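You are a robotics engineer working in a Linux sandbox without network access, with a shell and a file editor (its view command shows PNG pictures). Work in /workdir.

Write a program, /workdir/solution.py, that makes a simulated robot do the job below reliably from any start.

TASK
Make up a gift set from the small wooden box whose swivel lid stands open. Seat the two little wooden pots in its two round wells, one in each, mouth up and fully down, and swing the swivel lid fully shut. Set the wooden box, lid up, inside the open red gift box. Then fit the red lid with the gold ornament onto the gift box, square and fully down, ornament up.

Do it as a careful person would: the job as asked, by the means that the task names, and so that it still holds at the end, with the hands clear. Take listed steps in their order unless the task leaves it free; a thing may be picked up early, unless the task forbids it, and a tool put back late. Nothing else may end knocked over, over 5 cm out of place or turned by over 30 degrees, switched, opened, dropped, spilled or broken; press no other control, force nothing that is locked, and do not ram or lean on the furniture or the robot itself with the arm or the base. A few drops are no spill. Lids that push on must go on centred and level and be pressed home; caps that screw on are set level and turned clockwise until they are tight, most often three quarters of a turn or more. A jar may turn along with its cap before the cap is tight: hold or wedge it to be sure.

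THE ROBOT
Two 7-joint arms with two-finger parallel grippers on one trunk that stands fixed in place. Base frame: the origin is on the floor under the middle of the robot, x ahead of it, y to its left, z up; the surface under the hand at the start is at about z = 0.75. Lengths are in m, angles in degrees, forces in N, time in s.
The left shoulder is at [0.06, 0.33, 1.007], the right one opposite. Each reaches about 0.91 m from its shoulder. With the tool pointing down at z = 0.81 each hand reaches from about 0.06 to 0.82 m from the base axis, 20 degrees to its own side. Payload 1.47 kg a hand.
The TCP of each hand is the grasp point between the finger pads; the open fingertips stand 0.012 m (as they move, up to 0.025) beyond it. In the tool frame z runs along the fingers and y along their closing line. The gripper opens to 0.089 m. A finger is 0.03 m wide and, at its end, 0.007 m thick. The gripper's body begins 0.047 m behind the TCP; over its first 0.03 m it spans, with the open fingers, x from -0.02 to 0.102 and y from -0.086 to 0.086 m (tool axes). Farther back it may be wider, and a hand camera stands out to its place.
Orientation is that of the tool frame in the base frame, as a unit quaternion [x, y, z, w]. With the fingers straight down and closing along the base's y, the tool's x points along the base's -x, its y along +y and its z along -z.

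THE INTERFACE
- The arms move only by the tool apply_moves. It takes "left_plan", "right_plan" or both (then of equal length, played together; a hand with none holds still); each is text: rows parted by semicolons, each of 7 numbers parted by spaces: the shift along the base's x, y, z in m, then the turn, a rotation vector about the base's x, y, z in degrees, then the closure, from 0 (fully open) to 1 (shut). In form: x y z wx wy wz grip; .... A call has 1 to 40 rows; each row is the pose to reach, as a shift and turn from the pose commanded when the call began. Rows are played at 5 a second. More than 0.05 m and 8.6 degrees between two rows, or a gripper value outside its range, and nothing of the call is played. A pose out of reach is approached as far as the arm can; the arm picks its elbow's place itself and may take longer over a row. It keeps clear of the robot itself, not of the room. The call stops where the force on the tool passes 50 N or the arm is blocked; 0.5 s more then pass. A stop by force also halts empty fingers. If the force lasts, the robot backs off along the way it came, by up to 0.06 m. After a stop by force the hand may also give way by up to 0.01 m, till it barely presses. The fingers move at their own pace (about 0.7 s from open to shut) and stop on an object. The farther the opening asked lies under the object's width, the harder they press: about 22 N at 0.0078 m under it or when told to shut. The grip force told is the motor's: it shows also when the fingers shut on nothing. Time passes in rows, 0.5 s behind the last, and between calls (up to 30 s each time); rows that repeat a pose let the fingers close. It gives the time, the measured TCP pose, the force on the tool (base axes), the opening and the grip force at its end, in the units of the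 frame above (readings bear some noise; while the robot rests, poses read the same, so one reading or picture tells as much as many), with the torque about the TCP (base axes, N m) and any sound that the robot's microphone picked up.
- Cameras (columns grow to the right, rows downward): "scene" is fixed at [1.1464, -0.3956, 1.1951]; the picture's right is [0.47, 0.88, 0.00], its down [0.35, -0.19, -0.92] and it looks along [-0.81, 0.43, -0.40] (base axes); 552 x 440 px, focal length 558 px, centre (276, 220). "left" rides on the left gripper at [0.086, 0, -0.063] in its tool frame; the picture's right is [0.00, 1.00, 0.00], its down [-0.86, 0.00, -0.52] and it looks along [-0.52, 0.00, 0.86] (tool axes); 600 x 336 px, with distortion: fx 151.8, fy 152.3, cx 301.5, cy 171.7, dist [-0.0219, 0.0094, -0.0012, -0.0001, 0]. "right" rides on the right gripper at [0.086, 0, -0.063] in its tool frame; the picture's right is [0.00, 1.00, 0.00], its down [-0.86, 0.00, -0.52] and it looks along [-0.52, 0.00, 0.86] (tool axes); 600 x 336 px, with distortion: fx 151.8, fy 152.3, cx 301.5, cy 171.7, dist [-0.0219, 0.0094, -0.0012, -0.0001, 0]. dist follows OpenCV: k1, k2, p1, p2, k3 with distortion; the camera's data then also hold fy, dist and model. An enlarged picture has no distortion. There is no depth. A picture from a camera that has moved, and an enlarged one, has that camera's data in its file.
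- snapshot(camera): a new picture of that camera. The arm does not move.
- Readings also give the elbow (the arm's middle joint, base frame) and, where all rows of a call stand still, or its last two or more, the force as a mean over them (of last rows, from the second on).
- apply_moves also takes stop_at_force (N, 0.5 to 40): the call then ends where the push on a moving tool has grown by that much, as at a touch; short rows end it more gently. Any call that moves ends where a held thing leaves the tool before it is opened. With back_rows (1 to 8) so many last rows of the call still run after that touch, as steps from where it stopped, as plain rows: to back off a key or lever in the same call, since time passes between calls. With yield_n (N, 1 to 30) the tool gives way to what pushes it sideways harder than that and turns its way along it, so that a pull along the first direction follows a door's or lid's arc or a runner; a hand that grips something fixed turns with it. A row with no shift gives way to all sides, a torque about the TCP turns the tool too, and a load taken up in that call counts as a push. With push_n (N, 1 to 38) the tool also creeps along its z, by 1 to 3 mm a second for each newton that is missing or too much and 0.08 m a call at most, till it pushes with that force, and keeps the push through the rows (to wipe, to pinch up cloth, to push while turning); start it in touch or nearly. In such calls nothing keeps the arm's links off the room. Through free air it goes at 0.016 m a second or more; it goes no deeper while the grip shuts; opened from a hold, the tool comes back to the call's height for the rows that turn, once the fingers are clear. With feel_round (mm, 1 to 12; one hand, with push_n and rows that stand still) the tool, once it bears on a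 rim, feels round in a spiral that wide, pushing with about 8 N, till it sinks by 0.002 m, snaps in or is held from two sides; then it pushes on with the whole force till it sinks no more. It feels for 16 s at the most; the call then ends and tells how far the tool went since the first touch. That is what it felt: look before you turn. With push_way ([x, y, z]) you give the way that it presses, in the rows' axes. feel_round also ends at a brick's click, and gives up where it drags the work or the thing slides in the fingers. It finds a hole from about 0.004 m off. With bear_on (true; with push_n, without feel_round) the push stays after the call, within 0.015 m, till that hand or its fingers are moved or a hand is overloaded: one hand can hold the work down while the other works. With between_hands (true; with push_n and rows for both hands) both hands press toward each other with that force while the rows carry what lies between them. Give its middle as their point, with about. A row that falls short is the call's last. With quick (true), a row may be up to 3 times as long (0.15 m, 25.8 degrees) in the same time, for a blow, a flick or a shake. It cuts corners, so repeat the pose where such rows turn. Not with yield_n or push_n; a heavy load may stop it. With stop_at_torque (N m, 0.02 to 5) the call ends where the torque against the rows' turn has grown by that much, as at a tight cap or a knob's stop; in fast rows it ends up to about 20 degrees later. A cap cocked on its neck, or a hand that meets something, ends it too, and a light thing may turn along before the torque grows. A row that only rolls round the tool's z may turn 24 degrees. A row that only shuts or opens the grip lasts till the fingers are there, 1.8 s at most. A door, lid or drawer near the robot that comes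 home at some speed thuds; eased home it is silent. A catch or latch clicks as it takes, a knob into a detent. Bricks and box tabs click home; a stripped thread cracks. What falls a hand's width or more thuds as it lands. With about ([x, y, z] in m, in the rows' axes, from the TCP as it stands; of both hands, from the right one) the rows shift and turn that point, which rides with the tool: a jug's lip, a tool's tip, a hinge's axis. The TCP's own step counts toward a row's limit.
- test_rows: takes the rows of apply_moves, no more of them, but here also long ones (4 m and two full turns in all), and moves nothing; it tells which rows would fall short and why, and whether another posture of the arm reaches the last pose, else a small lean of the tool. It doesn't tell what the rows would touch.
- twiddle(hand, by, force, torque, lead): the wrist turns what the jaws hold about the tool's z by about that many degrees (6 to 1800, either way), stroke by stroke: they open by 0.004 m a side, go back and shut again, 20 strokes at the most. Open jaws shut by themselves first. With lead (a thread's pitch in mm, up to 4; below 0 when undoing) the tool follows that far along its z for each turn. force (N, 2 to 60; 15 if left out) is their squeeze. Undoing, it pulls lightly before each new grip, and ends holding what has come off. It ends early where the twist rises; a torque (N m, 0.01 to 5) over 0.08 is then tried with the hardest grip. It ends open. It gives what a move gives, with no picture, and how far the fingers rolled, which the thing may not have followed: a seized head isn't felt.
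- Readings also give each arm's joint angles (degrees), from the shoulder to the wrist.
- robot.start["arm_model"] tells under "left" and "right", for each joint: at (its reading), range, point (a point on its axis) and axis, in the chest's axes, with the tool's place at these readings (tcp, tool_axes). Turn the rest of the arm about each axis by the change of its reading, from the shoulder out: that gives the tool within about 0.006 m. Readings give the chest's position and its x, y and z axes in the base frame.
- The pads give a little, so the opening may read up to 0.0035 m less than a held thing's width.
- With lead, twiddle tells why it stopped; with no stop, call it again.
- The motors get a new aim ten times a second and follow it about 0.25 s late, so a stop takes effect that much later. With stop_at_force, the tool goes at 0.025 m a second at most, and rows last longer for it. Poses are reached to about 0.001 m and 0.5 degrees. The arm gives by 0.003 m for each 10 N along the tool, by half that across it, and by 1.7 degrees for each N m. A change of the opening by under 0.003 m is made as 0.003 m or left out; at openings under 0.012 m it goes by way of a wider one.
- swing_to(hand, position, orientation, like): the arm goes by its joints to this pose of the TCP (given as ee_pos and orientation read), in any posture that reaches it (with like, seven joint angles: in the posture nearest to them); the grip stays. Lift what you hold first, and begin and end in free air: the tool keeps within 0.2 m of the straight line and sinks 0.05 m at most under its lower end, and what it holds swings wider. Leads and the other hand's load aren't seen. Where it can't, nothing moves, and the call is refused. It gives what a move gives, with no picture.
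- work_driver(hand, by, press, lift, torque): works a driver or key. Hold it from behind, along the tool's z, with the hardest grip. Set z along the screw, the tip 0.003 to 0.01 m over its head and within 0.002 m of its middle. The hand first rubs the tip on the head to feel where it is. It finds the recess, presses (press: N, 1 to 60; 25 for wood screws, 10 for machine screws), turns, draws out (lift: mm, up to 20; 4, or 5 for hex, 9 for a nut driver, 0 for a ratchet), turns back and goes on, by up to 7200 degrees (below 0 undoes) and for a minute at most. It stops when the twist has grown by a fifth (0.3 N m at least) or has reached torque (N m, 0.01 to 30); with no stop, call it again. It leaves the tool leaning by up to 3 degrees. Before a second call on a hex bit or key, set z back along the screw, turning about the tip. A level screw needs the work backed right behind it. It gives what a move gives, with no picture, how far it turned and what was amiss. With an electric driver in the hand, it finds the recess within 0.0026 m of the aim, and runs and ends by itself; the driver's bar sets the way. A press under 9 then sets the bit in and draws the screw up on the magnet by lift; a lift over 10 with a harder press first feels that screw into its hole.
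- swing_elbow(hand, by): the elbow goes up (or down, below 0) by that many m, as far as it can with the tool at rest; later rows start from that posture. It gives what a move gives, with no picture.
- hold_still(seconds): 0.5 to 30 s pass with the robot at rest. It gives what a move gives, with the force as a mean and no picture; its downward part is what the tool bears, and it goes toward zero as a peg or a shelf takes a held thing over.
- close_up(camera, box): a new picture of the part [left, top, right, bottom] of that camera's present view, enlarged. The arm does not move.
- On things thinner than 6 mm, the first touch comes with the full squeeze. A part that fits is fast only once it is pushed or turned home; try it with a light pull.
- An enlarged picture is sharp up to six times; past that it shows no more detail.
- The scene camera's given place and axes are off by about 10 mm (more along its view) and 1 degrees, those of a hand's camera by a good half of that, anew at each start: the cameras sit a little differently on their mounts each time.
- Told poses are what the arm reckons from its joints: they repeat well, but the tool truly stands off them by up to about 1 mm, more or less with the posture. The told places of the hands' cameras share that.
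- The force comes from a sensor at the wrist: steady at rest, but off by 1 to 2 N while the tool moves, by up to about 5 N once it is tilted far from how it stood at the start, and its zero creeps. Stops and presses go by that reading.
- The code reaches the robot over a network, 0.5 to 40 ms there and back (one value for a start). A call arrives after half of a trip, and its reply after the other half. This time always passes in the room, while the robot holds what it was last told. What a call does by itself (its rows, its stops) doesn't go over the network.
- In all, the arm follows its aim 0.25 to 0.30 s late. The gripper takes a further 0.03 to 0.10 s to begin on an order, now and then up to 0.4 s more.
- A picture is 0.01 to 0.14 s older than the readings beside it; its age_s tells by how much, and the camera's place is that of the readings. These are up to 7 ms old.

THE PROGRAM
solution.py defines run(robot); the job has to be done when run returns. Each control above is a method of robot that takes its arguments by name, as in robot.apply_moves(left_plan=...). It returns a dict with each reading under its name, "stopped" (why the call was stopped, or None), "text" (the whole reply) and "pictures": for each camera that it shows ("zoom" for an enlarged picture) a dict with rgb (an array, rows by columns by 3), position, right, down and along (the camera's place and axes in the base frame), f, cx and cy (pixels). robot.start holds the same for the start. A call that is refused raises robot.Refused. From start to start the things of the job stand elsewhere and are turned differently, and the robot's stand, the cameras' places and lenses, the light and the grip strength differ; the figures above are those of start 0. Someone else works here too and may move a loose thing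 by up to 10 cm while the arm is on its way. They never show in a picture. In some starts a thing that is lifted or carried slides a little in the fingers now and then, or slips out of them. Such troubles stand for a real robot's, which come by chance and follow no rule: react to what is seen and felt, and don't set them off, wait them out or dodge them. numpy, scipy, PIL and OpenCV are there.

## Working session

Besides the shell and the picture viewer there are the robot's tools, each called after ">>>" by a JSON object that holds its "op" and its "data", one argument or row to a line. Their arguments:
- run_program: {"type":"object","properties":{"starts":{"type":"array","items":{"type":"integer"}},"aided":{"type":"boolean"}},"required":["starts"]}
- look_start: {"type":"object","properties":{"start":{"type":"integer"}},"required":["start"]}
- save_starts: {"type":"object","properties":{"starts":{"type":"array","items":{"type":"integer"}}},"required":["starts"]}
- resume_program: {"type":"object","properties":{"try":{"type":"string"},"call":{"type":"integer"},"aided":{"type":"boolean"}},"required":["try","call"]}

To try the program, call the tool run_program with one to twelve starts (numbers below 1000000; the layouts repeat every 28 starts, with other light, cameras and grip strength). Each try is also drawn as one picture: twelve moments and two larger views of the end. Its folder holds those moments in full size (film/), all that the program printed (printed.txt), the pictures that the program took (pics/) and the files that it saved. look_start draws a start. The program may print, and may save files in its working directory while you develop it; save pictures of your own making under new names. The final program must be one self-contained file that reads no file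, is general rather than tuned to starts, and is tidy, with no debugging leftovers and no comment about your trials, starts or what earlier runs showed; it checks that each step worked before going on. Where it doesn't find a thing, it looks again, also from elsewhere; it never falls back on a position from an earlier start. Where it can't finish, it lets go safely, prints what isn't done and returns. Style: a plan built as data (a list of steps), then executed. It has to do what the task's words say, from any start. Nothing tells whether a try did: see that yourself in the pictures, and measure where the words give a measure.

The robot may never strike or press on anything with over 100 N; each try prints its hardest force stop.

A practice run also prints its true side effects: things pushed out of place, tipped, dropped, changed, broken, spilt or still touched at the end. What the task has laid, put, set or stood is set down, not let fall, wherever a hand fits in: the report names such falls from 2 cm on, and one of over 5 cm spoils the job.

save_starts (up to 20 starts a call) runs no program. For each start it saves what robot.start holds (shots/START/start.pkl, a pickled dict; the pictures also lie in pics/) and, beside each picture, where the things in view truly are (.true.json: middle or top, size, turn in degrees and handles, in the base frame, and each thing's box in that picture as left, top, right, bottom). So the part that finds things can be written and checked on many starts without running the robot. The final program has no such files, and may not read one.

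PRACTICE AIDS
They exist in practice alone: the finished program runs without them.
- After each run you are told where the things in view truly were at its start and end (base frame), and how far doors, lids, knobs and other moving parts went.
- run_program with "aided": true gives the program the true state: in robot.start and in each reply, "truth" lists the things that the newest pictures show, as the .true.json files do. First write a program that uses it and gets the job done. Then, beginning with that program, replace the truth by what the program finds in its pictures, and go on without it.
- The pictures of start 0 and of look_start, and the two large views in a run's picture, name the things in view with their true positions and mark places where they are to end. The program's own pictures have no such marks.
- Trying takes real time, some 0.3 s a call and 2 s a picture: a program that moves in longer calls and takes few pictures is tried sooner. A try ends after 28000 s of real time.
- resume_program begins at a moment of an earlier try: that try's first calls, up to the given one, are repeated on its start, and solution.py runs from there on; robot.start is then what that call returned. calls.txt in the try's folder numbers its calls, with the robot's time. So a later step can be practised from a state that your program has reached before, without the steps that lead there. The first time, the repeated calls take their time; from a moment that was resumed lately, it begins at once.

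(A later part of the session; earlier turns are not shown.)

```bash
cd /workdir; ls; ls dev; wc -l dev/p*.py; cat dev/build.sh; cat dev/p1_head.py
```

```text
dev
pics
runs
shots
solution.py
start0
L.py
build.sh
ed.py
gift.py
harness.py
m.png
mock.py
mont.py
mounts.pkl
old_p6.txt
p1_head.py
p2_vision.py
p3_search.py
p4_arm.py
p5_bench.py
p6_task.py
p7_plan.py
p9_debug.py
sm.sh
summ.py
t1.py
t2.py
t3.py
t4.py
t5.py
t6.py
t7.py
t8.py
tr.sh
xlib.py
  157 dev/p1_head.py
  299 dev/p2_vision.py
  183 dev/p3_search.py
  185 dev/p4_arm.py
  330 dev/p5_bench.py
  436 dev/p6_task.py
   71 dev/p7_plan.py
   41 dev/p9_debug.py
 1702 total
#!/bin/bash
cd /workdir; cat dev/p[1-8]_*.py > dev/gift.py; cp dev/gift.py solution.py; [ "$1" = debug ] && cat dev/p9_debug.py >> solution.py; python3 -c "exec(open('solution.py').read())"; wc -l solution.py
"""Makes up a gift set: two pots into the wooden box, its swivel lid shut, the
wooden box into the red gift box, and the red lid on top.

The hand cameras are calibrated on the gift box, and each thing is located by
fitting its outline to the edges in a picture just before it is handled.
Lengths are in m, angles in degrees, forces in N.
"""
from collections import Counter, namedtuple
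from functools import lru_cache, partial
from itertools import product

import cv2
import numpy as np
from scipy.spatial.transform import Rotation

# ---------------------------------------------------------------- the things
TABLE = 0.75
STOCK_HEIGHT = 0.17                             # parcels and bins at the back of the table
POT_RADIUS, POT_HEIGHT, POT_BULGE, POT_MOUTH = 0.0166, 0.017, 0.0077, 0.0097
CASE = np.array([0.099, 0.048, 0.026])          # the wooden box without its lid
SWIVEL = np.array([0.099, 0.048, 0.0067])       # its swivel lid
PIN = np.array([-0.0450, -0.0193])              # the lid's pin, from the box's middle
WELLS, WELL_RADIUS, WELL_FLOOR = (-0.0228, 0.0228), 0.019, 0.0025
GIFT = np.array([0.165, 0.157, 0.040])          # the red gift box
GIFT_WALL, GIFT_FLOOR = 0.003, 0.004
COVER = np.array([0.173, 0.165, 0.0383])        # the red lid
COVER_SHEET, KNOB_WIDTH, KNOB_HEIGHT = 0.004, 0.024, 0.016

# ----------------------------------------------------------------- the robot
OPENING = 0.0888
SHOULDER = {"left": np.array([0.06, 0.33, 1.007]), "right": np.array([0.06, -0.33, 1.007])}
SIDE = {"left": 1, "right": -1}
ARM_LENGTH, WRIST_BACK, WRIST_UP = 0.645, 0.076, 0.247
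UP = np.array([0.0, 0.0, 1.0])


class Trouble(Exception):
    """A step did not go as it should have."""


class NoWay(Trouble):
    """This hand cannot get at a thing, though the other one may."""


# ------------------------------------------------------------------ geometry
def wrap(angle, period=360.0):
    return (angle + period / 2) % period - period / 2


def heading(angle):
    return np.array([np.cos(np.radians(angle)), np.sin(np.radians(angle))])


def about_z(angle):
    c, s = heading(angle)
    return np.array([[c, -s, 0.0], [s, c, 0.0], [0.0, 0.0, 1.0]])


def turn(vector):
    return cv2.Rodrigues(np.radians(np.asarray(vector, float)))[0]


def turn_vector(matrix):
    return Rotation.from_matrix(matrix).as_rotvec(degrees=True)


def yaw_of(axes):
    """The turn about the vertical of a thing or of a downward tool."""
    return np.degrees(np.arctan2(-axes[0, 1], axes[1, 1]))


def downward(yaw, lean=0.0):
    """Tool axes with the fingers down, closing along y at yaw 0; a lean raises the camera."""
    return about_z(yaw) @ turn([0, 180 + lean, 0])


def unit(vectors):
    return vectors / np.maximum(np.linalg.norm(vectors, axis=-1, keepdims=True), 1e-12)


def distance(a, b):
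    return float(np.hypot(a[0] - b[0], a[1] - b[1]))


def above(place, height):
    return np.array([place[0], place[1], height])


def circle(count):
    angles = np.arange(count) * 2 * np.pi / count
    return np.stack([np.cos(angles), np.sin(angles), 0 * angles], 1)


def fingertip(width):
    """How far the fingertips stand beyond the TCP: they swing on links."""
    return np.sqrt(0.055 ** 2 - (0.0355 - (OPENING - width) / 2) ** 2) - 0.030


class Block(namedtuple("Block", "centre axes half")):
    """A cuboid."""

    def local(self, points):
        return (points - self.centre) @ self.axes

    def world(self, points):
        return self.centre + np.asarray(points) @ self.axes.T

    def grown(self, by):
        return self._replace(half=self.half + by)

    def gap(self, points):
        """Signed distance of points from the surface."""
        excess = np.abs(self.local(points)) - self.half
        return np.linalg.norm(np.maximum(excess, 0), axis=-1) + np.minimum(excess.max(-1), 0)

    def hides(self, eye, points):
        start = self.local(eye)
        way = self.local(points) - start + 1e-12
        a, b = (-self.half - start) / way, (self.half - start) / way
        enter, leave = np.minimum(a, b).max(-1), np.maximum(a, b).min(-1)
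        return (enter < leave) & (enter < 1) & (leave > 0)

    def skin(self, pitch):
        """Points spread over the surface."""
        ticks = [np.linspace(-1, 1, int(2 * h / pitch) + 2) for h in self.half]
        grid = np.stack(np.meshgrid(*ticks), -1).reshape(-1, 3)
        return self.world(grid[np.abs(grid).max(1) == 1] * self.half)


def hand_blocks(position, axes, width):
    """The gripper as cuboids: pads, fingers and links, then its body and camera."""
    tip, half = fingertip(width), width / 2
    finger = [((-0.015, half, tip - 0.042), (0.015, half + 0.007, tip)),
              ((-0.011, half, tip - 0.065), (0.011, half + 0.017, tip - 0.013)),
              ((-0.018, half, -0.070), (0.018, half + 0.045, tip - 0.055))]
    spans = [np.array(span) * (1, side, 1) for span in finger for side in (1, -1)]
    spans += [np.array([(-0.040, -0.062, -0.160), (0.040, 0.062, -0.052)]),
              np.array([(-0.062, -0.025, -0.150), (-0.040, 0.025, -0.080)]),
              np.array([(0.070, -0.025, -0.100), (0.112, 0.025, -0.047)])]
    return [Block(position + axes @ s.mean(0), axes, np.abs(s[1] - s[0]) / 2) for s in spans]


@lru_cache(maxsize=None)
def hand_skin(width):
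    """Points on the gripper, in its tool frame."""
    blocks = hand_blocks(np.zeros(3), np.eye(3), width)
    return np.vstack([block.skin(0.008 if i < 4 else 0.03) for i, block in enumerate(blocks)])


def skin(blocks, pitch=0.012):
    return np.vstack([block.skin(pitch) for block in blocks])


def clearance(points, blocks):
    return min(block.gap(points).min() for block in blocks)
```

```bash
cd /workdir; cat dev/p2_vision.py
```

```text
# ------------------------------------------------------------------ pictures
class View:
    """A picture from a hand camera, with the correction of that camera's mount."""

    def __init__(self, picture, mount, screens=()):
        self.picture, self.mount, self.screens = picture, mount, list(screens)
        self.rgb = cv2.GaussianBlur(np.asarray(picture["rgb"], np.float32), (0, 0), 0.8)
        self.eye, self.axes = self.pose(mount)

    def pose(self, mount):
        axes = np.stack([self.picture[k] for k in ("right", "down", "along")], 1)
        return self.picture["position"] + axes @ mount[:3], axes @ turn(mount[3:])

    def project(self, points, mount=None):
        eye, axes = (self.eye, self.axes) if mount is None else self.pose(mount)
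        lens, seen = self.picture, (points - eye) @ axes
        depth = np.maximum(seen[..., 2], 1e-3)
        x, y = seen[..., 0] / depth, seen[..., 1] / depth
        if "dist" in lens:
            k1, k2, p1, p2, k3 = lens["dist"]
            r = np.minimum(x * x + y * y, 9.0)
            gain = 1 + r * (k1 + r * (k2 + r * k3))
            x, y = (x * gain + 2 * p1 * x * y + p2 * (r + 2 * x * x),
                    y * gain + p1 * (r + 2 * y * y) + 2 * p2 * x * y)
        return np.stack([lens["cx"] + lens["f"] * x,
                         lens["cy"] + lens.get("fy", lens["f"]) * y], -1) - 0.5

    def scale(self, points):
        """Pixels to a metre at these points."""
        return self.picture["f"] / np.maximum((points - self.eye) @ self.axes[:, 2], 0.02)

    def shows(self, points, screens=()):
        pixels = self.project(points)
        shown = np.all((pixels > 2) & (pixels < np.array(self.rgb.shape[1::-1]) - 3), -1)
        for block in [*self.screens, *screens]:
            shown &= ~block.hides(self.eye, points)
        return shown

    def sample(self, pixels):
        where = np.clip(pixels, -1, 2000).astype(np.float32).reshape(len(pixels), -1, 2)
        colours = cv2.remap(self.rgb, where, None, cv2.INTER_LINEAR,
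                            borderMode=cv2.BORDER_REPLICATE)
        return colours.reshape(*pixels.shape[:-1], 3)

    def colours(self, points, screens=()):
        """The colours at those of the points that are in sight."""
        return self.sample(self.project(points))[self.shows(points, screens)]


def is_red(rgb):
    return (rgb[..., 0] > 2.2 * rgb[..., 1] + 12) & (rgb[..., 2] > 0.7 * rgb[..., 1] - 4)


def is_blue(rgb):
    return rgb[..., 2] > 1.7 * rgb[..., 0] + 25


# Colour mixes in which a thing is brighter than what lies round it.
WOOD_TONES = np.array([[0.5, 0.5, 0.0], [0.0, 1.5, -1.5]])
RED_TONES = np.array([[1.0, -1.0, 0.0]])


# -------------------------------------------------------------------- shapes
# Points on a thing's edges, each edge's direction, the way from its bright side
# to its dark one, and how much it counts (0 where it cannot be seen).
Outline = namedtuple("Outline", "points along outward weight")
FAINT = 0.03


def joined(*outlines):
    return Outline(*(np.concatenate(part) for part in zip(*outlines)))


def _cube_edges():
    rows = []
    for axis, count in ((0, 36), (1, 24), (2, 4)):
        along, one, other = np.roll(np.eye(3), -axis, 0)
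        for a, b, t in product((1, -1), (1, -1), np.linspace(-1, 1, count + 2)[1:-1]):
            rows.append((a * one + b * other + t * along, along, a * one, b * other))
    return np.array(rows).transpose(1, 0, 2)


CUBE_EDGES = _cube_edges()
ON_TOP = CUBE_EDGES[0, :, 2] == 1


def block_outline(block, eye, screen=None):
    """The silhouette of a cuboid; its lower edges lie in shade and are faint."""
    spots, along, one, other = CUBE_EDGES
    sight = block.local(eye) - spots * block.half
    shown = ((sight * one).sum(1) > 0) != ((sight * other).sum(1) > 0)
    points = block.world(spots * block.half)
    if screen is not None:
        shown &= ~screen.hides(eye, eye + 2 * (points - eye))
    return Outline(points, along @ block.axes.T, (one + other) @ block.axes.T,
                   shown * np.where(ON_TOP, 1.0, FAINT))


def hole_outline(centre, radius, count, axes=np.eye(3)):
    ring = circle(count) @ axes.T
    return Outline(centre + radius * ring, np.cross(axes[:, 2], ring), -ring, np.ones(count))


def top_edges(size):
    """Points and outward normals round the top of a cuboid of that size."""
    spots, _, one, other = CUBE_EDGES
    return (spots * size / 2)[ON_TOP, :2], (one + other)[ON_TOP, :2]


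class Pot:
    """A pot's silhouette; its pose is x, y and z of its middle, and its mouth's yaw and tilt."""
    tones, steps = WOOD_TONES, np.array([1e-3] * 3 + [4.0] * 2)

    @staticmethod
    def standing(place, foot, yaw=0.0, tilt=0.0):
        return np.array([*place[:2], foot + (POT_RADIUS if tilt == 90 else POT_HEIGHT / 2), yaw, tilt])

    @staticmethod
    def foot(pose):
        return pose[2] - Pot.standing(pose, 0.0, *pose[3:])[2]

    @staticmethod
    def flipped(pose):
        return np.array([*pose[:3], pose[3] + 180, 180 - pose[4]])

    @staticmethod
    def axes(pose):
        return about_z(pose[3]) @ turn([0, pose[4], 0])

    @staticmethod
    def blocks(pose):
        half = np.array([0.94 * POT_RADIUS, 0.42 * POT_RADIUS, POT_HEIGHT / 2])
        return [Block(pose[:3], Pot.axes(pose) @ about_z(angle), half) for angle in (0, 45, 90, 135)]

    @staticmethod
    def outline(pose, eye):
        sight, axes = unit(pose[:3] - eye), Pot.axes(pose)
        across = unit(np.cross(sight, [1.0, 0.0, 0.01]))
        ring = circle(48) @ np.stack([across, np.cross(sight, across), sight])
        normal = unit(ring - sight * 0.9 * POT_RADIUS / np.linalg.norm(pose[:3] - eye)) @ axes
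        bulge = np.array([POT_BULGE, POT_BULGE, POT_HEIGHT / 2])
        points = (POT_RADIUS - POT_BULGE) * unit(normal * (1, 1, 0)) + bulge * unit(normal * bulge)
        return Outline(pose[:3] + points @ axes.T, np.cross(sight, ring), ring, np.ones(48))


class Mouth(Pot):
    """The mouth of a pot."""

    @staticmethod
    def outline(pose, eye):
        axes = Pot.axes(pose)
        edge = hole_outline(pose[:3] + axes[:, 2] * (POT_HEIGHT / 2 - 0.0005), POT_MOUTH, 32, axes)
        return edge._replace(weight=edge.weight * (unit(eye - pose[:3]) @ axes[:, 2] > 0.25))


class WholePot(Pot):
    """A pot with its mouth, against any background."""
    tones = np.vstack([WOOD_TONES, -WOOD_TONES])

    @staticmethod
    def outline(pose, eye):
        return joined(Pot.outline(pose, eye), Mouth.outline(pose, eye))


class Case:
    """The wooden box; its pose is x, y and z of its foot, its yaw and the lid's angle."""
    tones, steps = WOOD_TONES, np.array([1e-3] * 3 + [1.0] * 2)

    @staticmethod
    def pin(pose):
        return pose[:2] + about_z(pose[3])[:2, :2] @ PIN

    @staticmethod
    def well(pose, index):
        return np.array([*(pose[:2] + WELLS[index] * heading(pose[3])), pose[2] + CASE[2]])

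    @staticmethod
    def blocks(pose):
        lid_axes = about_z(pose[3] + pose[4])
        lid_centre = [*(Case.pin(pose) - lid_axes[:2, :2] @ PIN), pose[2] + CASE[2] + SWIVEL[2] / 2]
        return [Block(pose[:3] + UP * CASE[2] / 2, about_z(pose[3]), CASE / 2),
                Block(np.array(lid_centre), lid_axes, SWIVEL / 2)]

    @staticmethod
    def outline(pose, eye):
        body, lid = Case.blocks(pose)
        wells = joined(*(hole_outline(Case.well(pose, i), WELL_RADIUS, 40) for i in (0, 1)))
        wells = wells._replace(weight=1.0 - lid.grown(0.001).hides(eye, wells.points))
        return joined(block_outline(body, eye, lid.grown(-0.0002)),
                      block_outline(lid, eye, body.grown(-0.0002)), wells)


class BoxedCase(Case):
    """The wooden box against any background, such as the gift box's pale lining."""
    tones = WholePot.tones


class Gift:
    """The gift box; its pose is x, y and z of its top, its yaw and its tilts about x and y."""
    size, tones, steps = GIFT, RED_TONES, np.array([1e-3] * 3 + [0.5] * 3)

    @classmethod
    def blocks(cls, pose):
        axes = turn([pose[4], pose[5], 0]) @ about_z(pose[3])
        return [Block(pose[:3] - axes[:, 2] * cls.size[2] / 2, axes, cls.size / 2)]

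    @classmethod
    def outline(cls, pose, eye):
        """The silhouette less its foot in the shade, and the near rim's inner edge."""
        edge = block_outline(cls.blocks(pose)[0], eye)
        near = (ON_TOP & (edge.weight == 0))[:, None]
        inward = -edge.outward * (1, 1, 0)
        return Outline(edge.points + near * GIFT_WALL * inward + np.outer(~ON_TOP, UP * 0.003),
                       edge.along, np.where(near, inward, edge.outward),
                       np.maximum(edge.weight, FAINT * ON_TOP))


class Cover(Gift):
    """The red lid, by the edges of its top."""
    size = COVER

    @classmethod
    def outline(cls, pose, eye):
        edge = Outline(*(part[ON_TOP] for part in block_outline(cls.blocks(pose)[0], eye)))
        return edge._replace(outward=edge.outward * (1, 1, 0), weight=np.ones(ON_TOP.sum()))


# ------------------------------------------------------------------- fitting
# share: of the edge points in sight, those that the picture bears out; count: their number.
# Of the faint ones, no more than half are expected and counted.
Fit = namedtuple("Fit", "pose share count mount")
Match = namedtuple("Match", "index pixels normals weight faint sought")


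def match_edges(view, shape, pose, reach, screens):
    """Seeks each edge point of the shape across its edge, up to reach away."""
    edge = shape.outline(pose, view.eye)
    index = np.flatnonzero((edge.weight > 0) & view.shows(edge.points, screens))
    if not len(index):
        return Match(index, np.zeros((0, 2)), np.zeros((0, 2)), np.zeros(0), index, np.zeros(2))
    faint = (edge.weight[index] < 1).astype(int)
    points = edge.points[index]
    pixels = view.project(points)
    along = unit(view.project(points + 1e-4 * edge.along[index]) - pixels)
    normals = along[:, ::-1] * (1, -1)
    outward = view.project(points + 1e-4 * edge.outward[index]) - pixels
    normals *= np.sign((normals * outward).sum(1, keepdims=True))
    span = np.maximum(reach * view.scale(points), 2.5)[:, None]
    offsets = np.arange(-np.ceil(span.max()) - 2, np.ceil(span.max()) + 3)
    line = pixels[:, None] + offsets[:, None] * normals[:, None]
    tone = sum(view.sample(line + k * along[:, None]) for k in (-1.5, 0, 1.5)) / 3 @ shape.tones.T
    fall, offsets = (tone[:, :-2] - tone[:, 2:]).max(2) / 2, offsets[2:-2]
    before, here, after = fall[:, :-2], fall[:, 1:-1], fall[:, 2:]
    peak = (here >= before) & (here > after) & (here > 2.0) & (np.abs(offsets) <= span)
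    merit = peak * np.sqrt(np.abs(here)) * np.exp(-0.7 * (offsets / span) ** 2)
    best = np.arange(len(index)), merit.argmax(1)
    bend = np.minimum(before[best] - 2 * here[best] + after[best], -1e-6)
    shift = offsets[best[1]] + 0.5 * (before[best] - after[best]) / bend
    found = peak[best]
    return Match(index[found], (pixels + shift[:, None] * normals)[found], normals[found],
                 (edge.weight[index] * np.minimum(here[best] / 10, 1))[found],
                 faint[found], np.bincount(faint, minlength=2))


def fit(views, shape, pose, free, reach=0.004, screens=(), calibrate=False):
    """Fits the free parts of a pose, and on demand the camera's mount, to the pictures."""
    size = len(pose)
    state = np.concatenate([pose, views[0].mount])
    free = [*free, *(range(size, size + 6) if calibrate else ())]
    steps = np.diag([*shape.steps, *[1e-3] * 3, *[0.2] * 3])[free]

    def misses(state):
        return np.concatenate([
            ((view.project(shape.outline(state[:size], view.eye).points[m.index], state[size:])
              - m.pixels) * m.normals).sum(1) for view, m in zip(views, matches)])

    for span in np.geomspace(reach, 0.0012, 3 + int(reach / 0.003)):
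        for view in views:
            view.eye, view.axes = view.pose(state[size:])
        matches = [match_edges(view, shape, state[:size], span, screens) for view in views]
        weight = np.concatenate([m.weight for m in matches])
        if len(weight) < 8:
            return Fit(np.array(pose), 0.0, 0, views[0].mount)
        scale = np.mean([view.scale(state[:3]) for view in views])
        miss = misses(state)
        slope = np.stack([(misses(state + 0.1 * step) - miss) / 0.1 for step in steps], 1)
        change = np.zeros(len(free))
        for spread in np.geomspace(0.6, 0.2, 6) * max(span * scale, 3.0):
            trust = weight / (1 + ((miss + slope @ change) / spread) ** 2) ** 2
            change = -np.linalg.solve((slope.T * trust) @ slope + 0.01 * np.eye(len(free)),
                                      (slope.T * trust) @ miss)
        state = state + change @ steps
    close = np.abs(misses(state)) < max(0.9, 0.0006 * scale)
    borne_out = np.bincount(np.concatenate([m.faint for m in matches])[close], minlength=2)
    expected = sum(m.sought for m in matches) * (1, 0.5)
    count = np.minimum(borne_out, expected).sum()
    return Fit(state[:size], count / expected.sum(), count, state[size:])
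```

```bash
cd /workdir; cat dev/p3_search.py dev/p4_arm.py
```

```text
# ----------------------------------------------------------------- searching
WORK_AREA = np.array([[0.28, -0.40], [0.86, 0.62]])


def around(place, radius):
    return np.array([place[:2] - radius, place[:2] + radius])


def plan_view(view, area, height, pitch):
    """A grid on a level plane, the colours seen there and which of them are in sight."""
    x, y = np.meshgrid(*(np.arange(lo, hi, pitch) for lo, hi in area.T), indexing="ij")
    grid = np.stack([x, y, np.full_like(x, height)], -1)
    return grid, view.sample(view.project(grid)), view.shows(grid)


def sweep(view, area, height, tones, edges, yaws, count, pitch=0.002):
    """The places and yaws at which a flat outline best lies on the picture's edges."""
    grid, rgb, shown = plan_view(view, area, height, pitch)
    tone = cv2.GaussianBlur(rgb @ tones.sum(0).astype(np.float32), (0, 0), 0.7)
    fall = -np.array(np.gradient(tone))
    fall *= shown / (np.hypot(*fall) + 8)
    half = int(np.linalg.norm(edges[0], axis=1).max() / pitch) + 2
    best, best_yaw = np.full(tone.shape, -1.0), np.zeros(tone.shape)
    for yaw in yaws:
        points, normals = (part @ about_z(yaw)[:2, :2].T for part in edges)
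        kernel = np.zeros((2 * half + 1, 2 * half + 1, 2), np.float32)
        np.add.at(kernel, tuple(np.round(points / pitch).astype(int).T + half), normals)
        score = sum(cv2.filter2D(fall[i], -1, kernel[..., i], borderType=cv2.BORDER_CONSTANT)
                    for i in (0, 1)) / len(points)
        best_yaw[score > best] = yaw
        best = np.maximum(best, score)
    peaks = []
    while len(peaks) < count and best.max() > 0.1:
        cell = np.unravel_index(best.argmax(), best.shape)
        peaks.append((grid[cell], best_yaw[cell]))
        best[np.linalg.norm(grid - grid[cell], axis=-1) < 5 * pitch] = -1
    return peaks


def glance(view, shape, pose):
    """A quick measure of how well an outline lies on the picture's edges."""
    edge = shape.outline(pose, view.eye)
    inner, outer = (view.sample(view.project(edge.points + by * edge.outward * (1, 1, 0)))
                    for by in (-0.003, 0.003))
    fall = (inner - outer) @ shape.tones.sum(0)
    return float((edge.weight * fall / (np.abs(fall) + 20)).sum())


def merit(found):
    return found.count * found.share ** 2


def red_share(view, points, screens=()):
    colours = view.colours(points, screens)
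    return is_red(colours).mean() if len(colours) > 3 else np.nan


def looks_wooden(view, points, screens=()):
    colours = view.colours(points, screens)
    if len(colours) < 4:
        return False
    red, green, blue = np.median(colours, 0)
    return green > 60 and 0.85 * green < red < 1.45 * green and blue < 1.02 * green


def fit_red(view, shape, guess, reach, screens=(), quarters=(0, 90)):
    """The gift box or the red lid near a guess, or None; off the table it may be tilted."""
    free = [0, 1, 3] if guess[2] == TABLE + shape.size[2] else range(6)
    found = max((fit([view], shape, guess + (0, 0, 0, quarter, 0, 0), free, reach, screens)
                 for quarter in quarters), key=merit)
    return found if found.share > 0.8 and found.count >= 24 else None


def has_right_top(view, shape, pose, screens):
    """Tells the pale inside of the gift box from the red top of its lid."""
    block = shape.blocks(pose)[0]
    if shape is Cover:
        rings = np.vstack([circle(24) * 0.7, circle(24) * 0.9])
        return red_share(view, block.world((rings + UP) * block.half), screens) > 0.95
    face = np.array(list(product(np.linspace(-0.9, 0.9, 9), np.linspace(-0.9, 0.9, 9), [1])))
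    return red_share(view, block.world(face * block.half), screens) < 0.78


def search_red(view, shape, area, screens=(), lifts=(0.0,)):
    peaks = [peak for lift in lifts
             for peak in sweep(view, area, TABLE + shape.size[2] + lift, RED_TONES,
                               top_edges(shape.size), range(0, 180, 3), 8, pitch=0.004)]
    fits = [fit_red(view, shape, np.array([*place, yaw, 0, 0]), 0.010, screens)
            for place, yaw in peaks]
    return max((found for found in fits if found and has_right_top(view, shape, found.pose, screens)),
               key=merit, default=None)


def fit_case(view, guess, reach, screens=(), free=(0, 1, 3, 4)):
    """The wooden box near a guess, or None."""
    found = fit([view], Case if guess[2] == TABLE else BoxedCase, guess, free, reach, screens)
    body, lid = Case.blocks(found.pose)
    tops = np.vstack([lid.world((circle(16) * 0.7 + UP) * lid.half),
                      body.world(np.array(list(product((-0.9, 0, 0.9), (-0.8, 0.8), [1]))) * body.half)])
    good = found.share > 0.66 and found.count >= 60 and -5 < found.pose[4] < 140
    return found if good and (found.count > 130 or looks_wooden(view, tops, screens)) else None


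def search_case(view, area, screens=(), foot=TABLE):
    ring = circle(40)[:, :2]
    points, normals = top_edges(CASE)
    body = (np.vstack([points, *(ring * WELL_RADIUS + (x, 0) for x in WELLS)]),
            np.vstack([normals, -ring, -ring]))
    yaws, angles, guesses = range(0, 180, 5), range(0, 136, 3), []
    for place, yaw in sweep(view, area, foot + CASE[2], WOOD_TONES, body, yaws, 3):
        guesses.append([np.array([*place[:2], foot, yaw + half, angle])
                        for half, angle in product((0, 180), angles)])
    for place, yaw in sweep(view, area, foot + CASE[2] + SWIVEL[2], WOOD_TONES,
                            top_edges(SWIVEL), yaws, 3):
        guesses.append([])
        for half, angle in product((0, 180), angles):
            arms = (about_z(yaw + half) - about_z(yaw + half - angle))[:2, :2] @ PIN
            guesses[-1].append(np.array([*(place[:2] + arms), foot, yaw + half - angle, angle]))
    fits = [fit_case(view, max(group, key=lambda pose: glance(view, Case, pose)), 0.006, screens)
            for group in guesses]
    return max(filter(None, fits), key=merit, default=None)


def shows_mouth(view, pot, screens=()):
    """Whether the pot is dark where this pose has its mouth."""
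    mouth = (circle(16) * 0.7 * POT_MOUTH + UP * POT_HEIGHT / 2) @ Pot.axes(pot).T
    body = 0.75 * (Pot.outline(pot, view.eye).points - pot[:3])
    mouth, body = (view.colours(pot[:3] + points, screens).sum(1) for points in (mouth, body))
    return min(len(mouth), len(body)) > 4 and np.median(mouth) < 0.87 * np.percentile(body, 80)


def fit_pot(view, place, foot, reach, screens=()):
    """A pot that stands near a place, whichever way up, or None."""
    shape = Pot if foot < TABLE + 0.001 else WholePot
    for yaw, tilt in [(0, 0), (0, 180), *product(range(0, 360, 72), [90])]:
        found = fit([view], shape, Pot.standing(place, foot, yaw, tilt),
                    [0, 1, 3] if tilt == 90 else [0, 1], reach, screens)
        pot = found.pose
        body = pot[:3] + 0.75 * (Pot.outline(pot, view.eye).points - pot[:3])
        sure = (found.share > 0.85 and found.count >= 30) if tilt else (found.share > 0.7 and found.count >= 14)
        if sure and looks_wooden(view, body, screens):
            if Pot.axes(pot)[:, 2] @ (view.eye - pot[:3]) < 0:
                pot = Pot.flipped(pot)
            return found._replace(pose=pot if shows_mouth(view, pot, screens) else Pot.flipped(pot))
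    return None


def search_pots(view, area, screens=(), foot=TABLE):
    ring = circle(48)[:, :2]
    peaks = (sweep(view, area, foot + POT_HEIGHT / 2, WOOD_TONES, (ring * POT_RADIUS, ring), [0], 10)
             + sweep(view, area, foot + POT_RADIUS, WOOD_TONES, (ring * (0.010, POT_RADIUS), ring),
                     range(0, 180, 45), 4)
             + sweep(view, area, foot + POT_HEIGHT, WOOD_TONES, (ring * POT_MOUTH, -ring), [0], 6))
    fits = [fit_pot(view, place, foot, 0.005, screens) for place, _ in peaks]
    return sorted(filter(None, fits), key=merit, reverse=True)


def is_seated(view, case, index):
    """Whether a pot shows its mouth level, just as high as on the floor of this well."""
    well = Case.well(case, index)
    for nudge in [np.zeros(3), *0.002 * circle(4)]:
        found = fit([view], Mouth, Pot.standing(well + nudge, case[2] + WELL_FLOOR), [0, 1], 0.003)
        top = found.pose[:3] + UP * POT_HEIGHT / 2
        inside, rim = (view.colours(top + circle(24) * POT_MOUTH * k).sum(1) for k in (0.75, 1.2))
        if (found.share > 0.7 and distance(top, well) < WELL_RADIUS - POT_RADIUS + 0.0015
                and min(len(inside), len(rim)) > 4 and np.median(inside) < 0.9 * np.median(rim)):
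            return True
    return False


def table_limits(views):
    """The x of the table's pale front edge and of the foot of the stacked parcels."""
    area, pitch = np.array([[0.28, -0.45], [0.95, 0.25]]), 0.002
    plans = [plan_view(view, area, TABLE, pitch) for view in views]
    rgb, shown = (np.concatenate([plan[i] for plan in plans], 1) for i in (1, 2))
    x = plans[0][0][:, 0, 0]
    tone = rgb @ WOOD_TONES.sum(0)
    rise = np.clip(tone[3:] - tone[:-3], 0, 80) * shown[3:] * shown[:-3]
    blue = (is_blue(rgb) & shown).sum(1) > 0.04 / pitch
    front = x[1 + rise[x[3:] < 0.6].sum(1).argmax()]
    return front, x[blue & (x > front + 0.2)].min(initial=WORK_AREA[1, 0]) - 0.004


# ------------------------------------------------------------------ the arms
# What a hand holds: its name, its width between the pads, its cuboids in the tool frame.
Load = namedtuple("Load", "name width blocks")


class Arm:
    """One arm with its gripper and camera."""

    def __init__(self, robot, name):
        self.robot, self.name, self.side = robot, name, SIDE[name]
        self.mount, self.calibrated = np.zeros(6), False
        self.opening, self.parked = OPENING, False
        self.load = self.taken_from = None
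        self.read(robot.start)
        self.aim, self.aim_axes = self.position, self.axes

    def read(self, reply):
        self.position = np.array(reply[self.name + "_ee_pos"])
        self.axes = Rotation.from_quat(reply[self.name + "_orientation"]).as_matrix()
        self.width = reply[self.name + "_width"]
        self.joints = reply[self.name + "_joint angles"]

    @property
    def yaw(self):
        return yaw_of(self.aim_axes)

    def bearing(self, place):
        way = place[:2] - SHOULDER[self.name][:2]
        return np.degrees(np.arctan2(way[1], way[0]))

    def wrist(self, place, yaw):
        """The last joint's angle from 0 to 360, with the elbow up and the fingers down."""
        return (self.side * (yaw - self.bearing(place))) % 360

    def spare_reach(self, place):
        rise = place[2] + WRIST_UP - SHOULDER[self.name][2]
        return (np.sqrt(ARM_LENGTH ** 2 - rise ** 2) + WRIST_BACK
                - distance(place, SHOULDER[self.name]))

    def within_reach(self, place, spare=0.0):
        """The place, or the nearest one as high that the hand reaches."""
        short = min(self.spare_reach(place) - spare, 0)
        return above(place[:2] + short * heading(self.bearing(place)), place[2])

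    def reaches(self, place, yaw, lean=0.0):
        if lean:
            place = place - WRIST_UP * (downward(yaw, lean)[:, 2] + UP)
        return self.spare_reach(place) > 0 and 20 <= self.wrist(place, yaw) <= 340

    def play(self, poses, **options):
        """Plays tool poses as rows; tells whether they all ran without a stop."""
        self.parked = False
        for first in range(0, len(poses), 24):
            part = poses[first:first + 24]
            rows = [[*(position - self.aim), *turn_vector(axes @ self.aim_axes.T),
                     1 - self.opening / OPENING] for position, axes in part]
            plan = "; ".join(" ".join(f"{value:.5f}" for value in row) for row in rows)
            reply = self.robot.apply_moves(**{self.name + "_plan": plan}, **options)
            self.read(reply)
            # The arm scatters round its commanded pose, which is tracked by averaging.
            miss, twist = self.position - part[-1][0], turn_vector(self.axes @ part[-1][1].T)
            short = np.linalg.norm(miss) > 0.008 or np.linalg.norm(twist) > 3
            gain = 1.0 if short or reply["stopped"] or np.linalg.norm(miss) > 0.0013 else 0.3
            self.aim, self.aim_axes = part[-1][0] + gain * miss, turn(gain * twist) @ part[-1][1]
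            self.check_load(settle=bool(reply["stopped"]))
            if reply["stopped"]:
                return False
            if short and "push_n" not in options:
                raise Trouble(f"the {self.name} hand fell short of its aim")
        return True

    def check_load(self, settle):
        if self.load and settle:
            self.read(self.robot.hold_still(seconds=0.5))
        if self.load and self.width < self.load.width - 0.005:
            name, self.load = self.load.name, None
            raise Trouble(f"the {name} slipped out of the fingers")

    def line(self, position, axes, step):
        shift = position - self.aim
        twist = np.zeros(3) if axes is None else turn_vector(axes @ self.aim_axes.T)
        count = int(max(np.linalg.norm(shift) / step, np.linalg.norm(twist) / 6)) + 1
        return [(self.aim + t * shift, turn(t * twist) @ self.aim_axes)
                for t in np.arange(1, count + 1) / count]

    def follow(self, poses):
        if not self.play(poses):
            raise Trouble(f"the {self.name} hand was stopped on its way")

    def move(self, position, axes=None, step=0.02):
        self.follow(self.line(position, axes, step))

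    def feel(self, position, axes=None, step=0.004, force=4):
        """Moves gently towards a pose; tells whether a touch ended the move."""
        return not self.play(self.line(position, axes, step), stop_at_force=force)

    def rise(self, height):
        if self.aim[2] < height - 0.003:
            self.move(self.within_reach(above(self.aim, height)), step=0.012 if self.load else 0.02)

    def set_opening(self, opening):
        if opening != self.opening:
            self.opening = opening
            self.play([(self.aim, self.aim_axes)] * 2)

    def pinch(self, name, width):
        self.set_opening(width - 0.010)
        if abs(self.width - width) > 0.003:
            self.set_opening(min(max(self.width, width) + 0.010, OPENING))
            raise Trouble(f"the fingers did not close on the {name}")

    def pick_up(self, name, width, blocks):
        self.pinch(name, width)
        self.hold(name, width, blocks)
        self.taken_from = blocks[0].centre
        height = max(self.carry_height(), self.aim[2] + 0.008)
        self.move(self.within_reach(above(self.aim, height)), downward(self.yaw), step=0.012)

    def hold(self, name, width, blocks):
        """Notes how a thing sits in the hand."""
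        self.load = Load(name, width, [
            Block((b.centre - self.position) @ self.axes, self.axes.T @ b.axes, b.half)
            for b in blocks])

    def holds(self, name):
        return bool(self.load) and self.load.name == name

    def held(self):
        return [Block(self.position + self.axes @ b.centre, self.axes @ b.axes, b.half)
                for b in (self.load.blocks if self.load else [])]

    def carry_height(self):
        """The TCP's height at which the load just clears the things on the table."""
        lowest = skin(self.load.blocks, 1.0)[:, 2].max()
        return TABLE + GIFT[2] + 0.007 + lowest

    def pose_for(self, block):
        """The tool pose that brings the first cuboid of the load onto this one."""
        axes = block.axes @ self.load.blocks[0].axes.T
        return block.centre - axes @ self.load.blocks[0].centre, axes

    def release(self, by=0.010):
        width, self.load = self.width, None
        self.set_opening(width + 0.0015)
        self.set_opening(width + by)

    def swing(self, place, wrist):
        """Goes by the joints to a high place, or as near as it reaches, with the elbow up."""
        place, bearing = self.within_reach(place, 0.03), self.bearing(place)
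        axes = downward(bearing + self.side * wrist)
        self.parked = False
        self.read(self.robot.swing_to(
            hand=self.name, position=place.tolist(),
            orientation=Rotation.from_matrix(axes).as_quat().tolist(),
            like=[float(-self.side * bearing), 15, 0, 100, 0, 60, float(wrist - 180)]))
        self.aim, self.aim_axes = self.position, self.axes

    def park(self):
        if not self.parked:
            self.rise(HIGH)
            self.swing((0.33, 0.52 * self.side, 1.02), 60)
            self.parked = True

    def view(self, picture):
        fingers = hand_blocks(self.position, self.axes, self.width)[:6]
        margin = 0.0015 if self.calibrated else 0.006
        return View(picture, self.mount, [block.grown(margin) for block in fingers])

    def snapshot(self):
        return self.view(self.robot.snapshot(camera=self.name)["pictures"][self.name])

    def close_up(self, blocks, margin):
        """An enlarged picture that takes in these cuboids."""
        lens = self.robot.start["pictures"][self.name]
        began = Rotation.from_quat(self.robot.start[self.name + "_orientation"]).as_matrix()
        corners = (skin([block.grown(margin) for block in blocks], 1.0) - self.position) @ self.axes
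        pixels = View(lens, self.mount).project(
            self.robot.start[self.name + "_ee_pos"] + corners @ began.T)
        size = np.array(lens["rgb"].shape[1::-1])
        low = np.clip(pixels.min(0), 0, size - 60)
        high = np.clip(pixels.max(0), low + 60, size)
        reply = self.robot.close_up(camera=self.name, box=[int(v) for v in (*low, *high)])
        return self.view(reply["pictures"]["zoom"])
```

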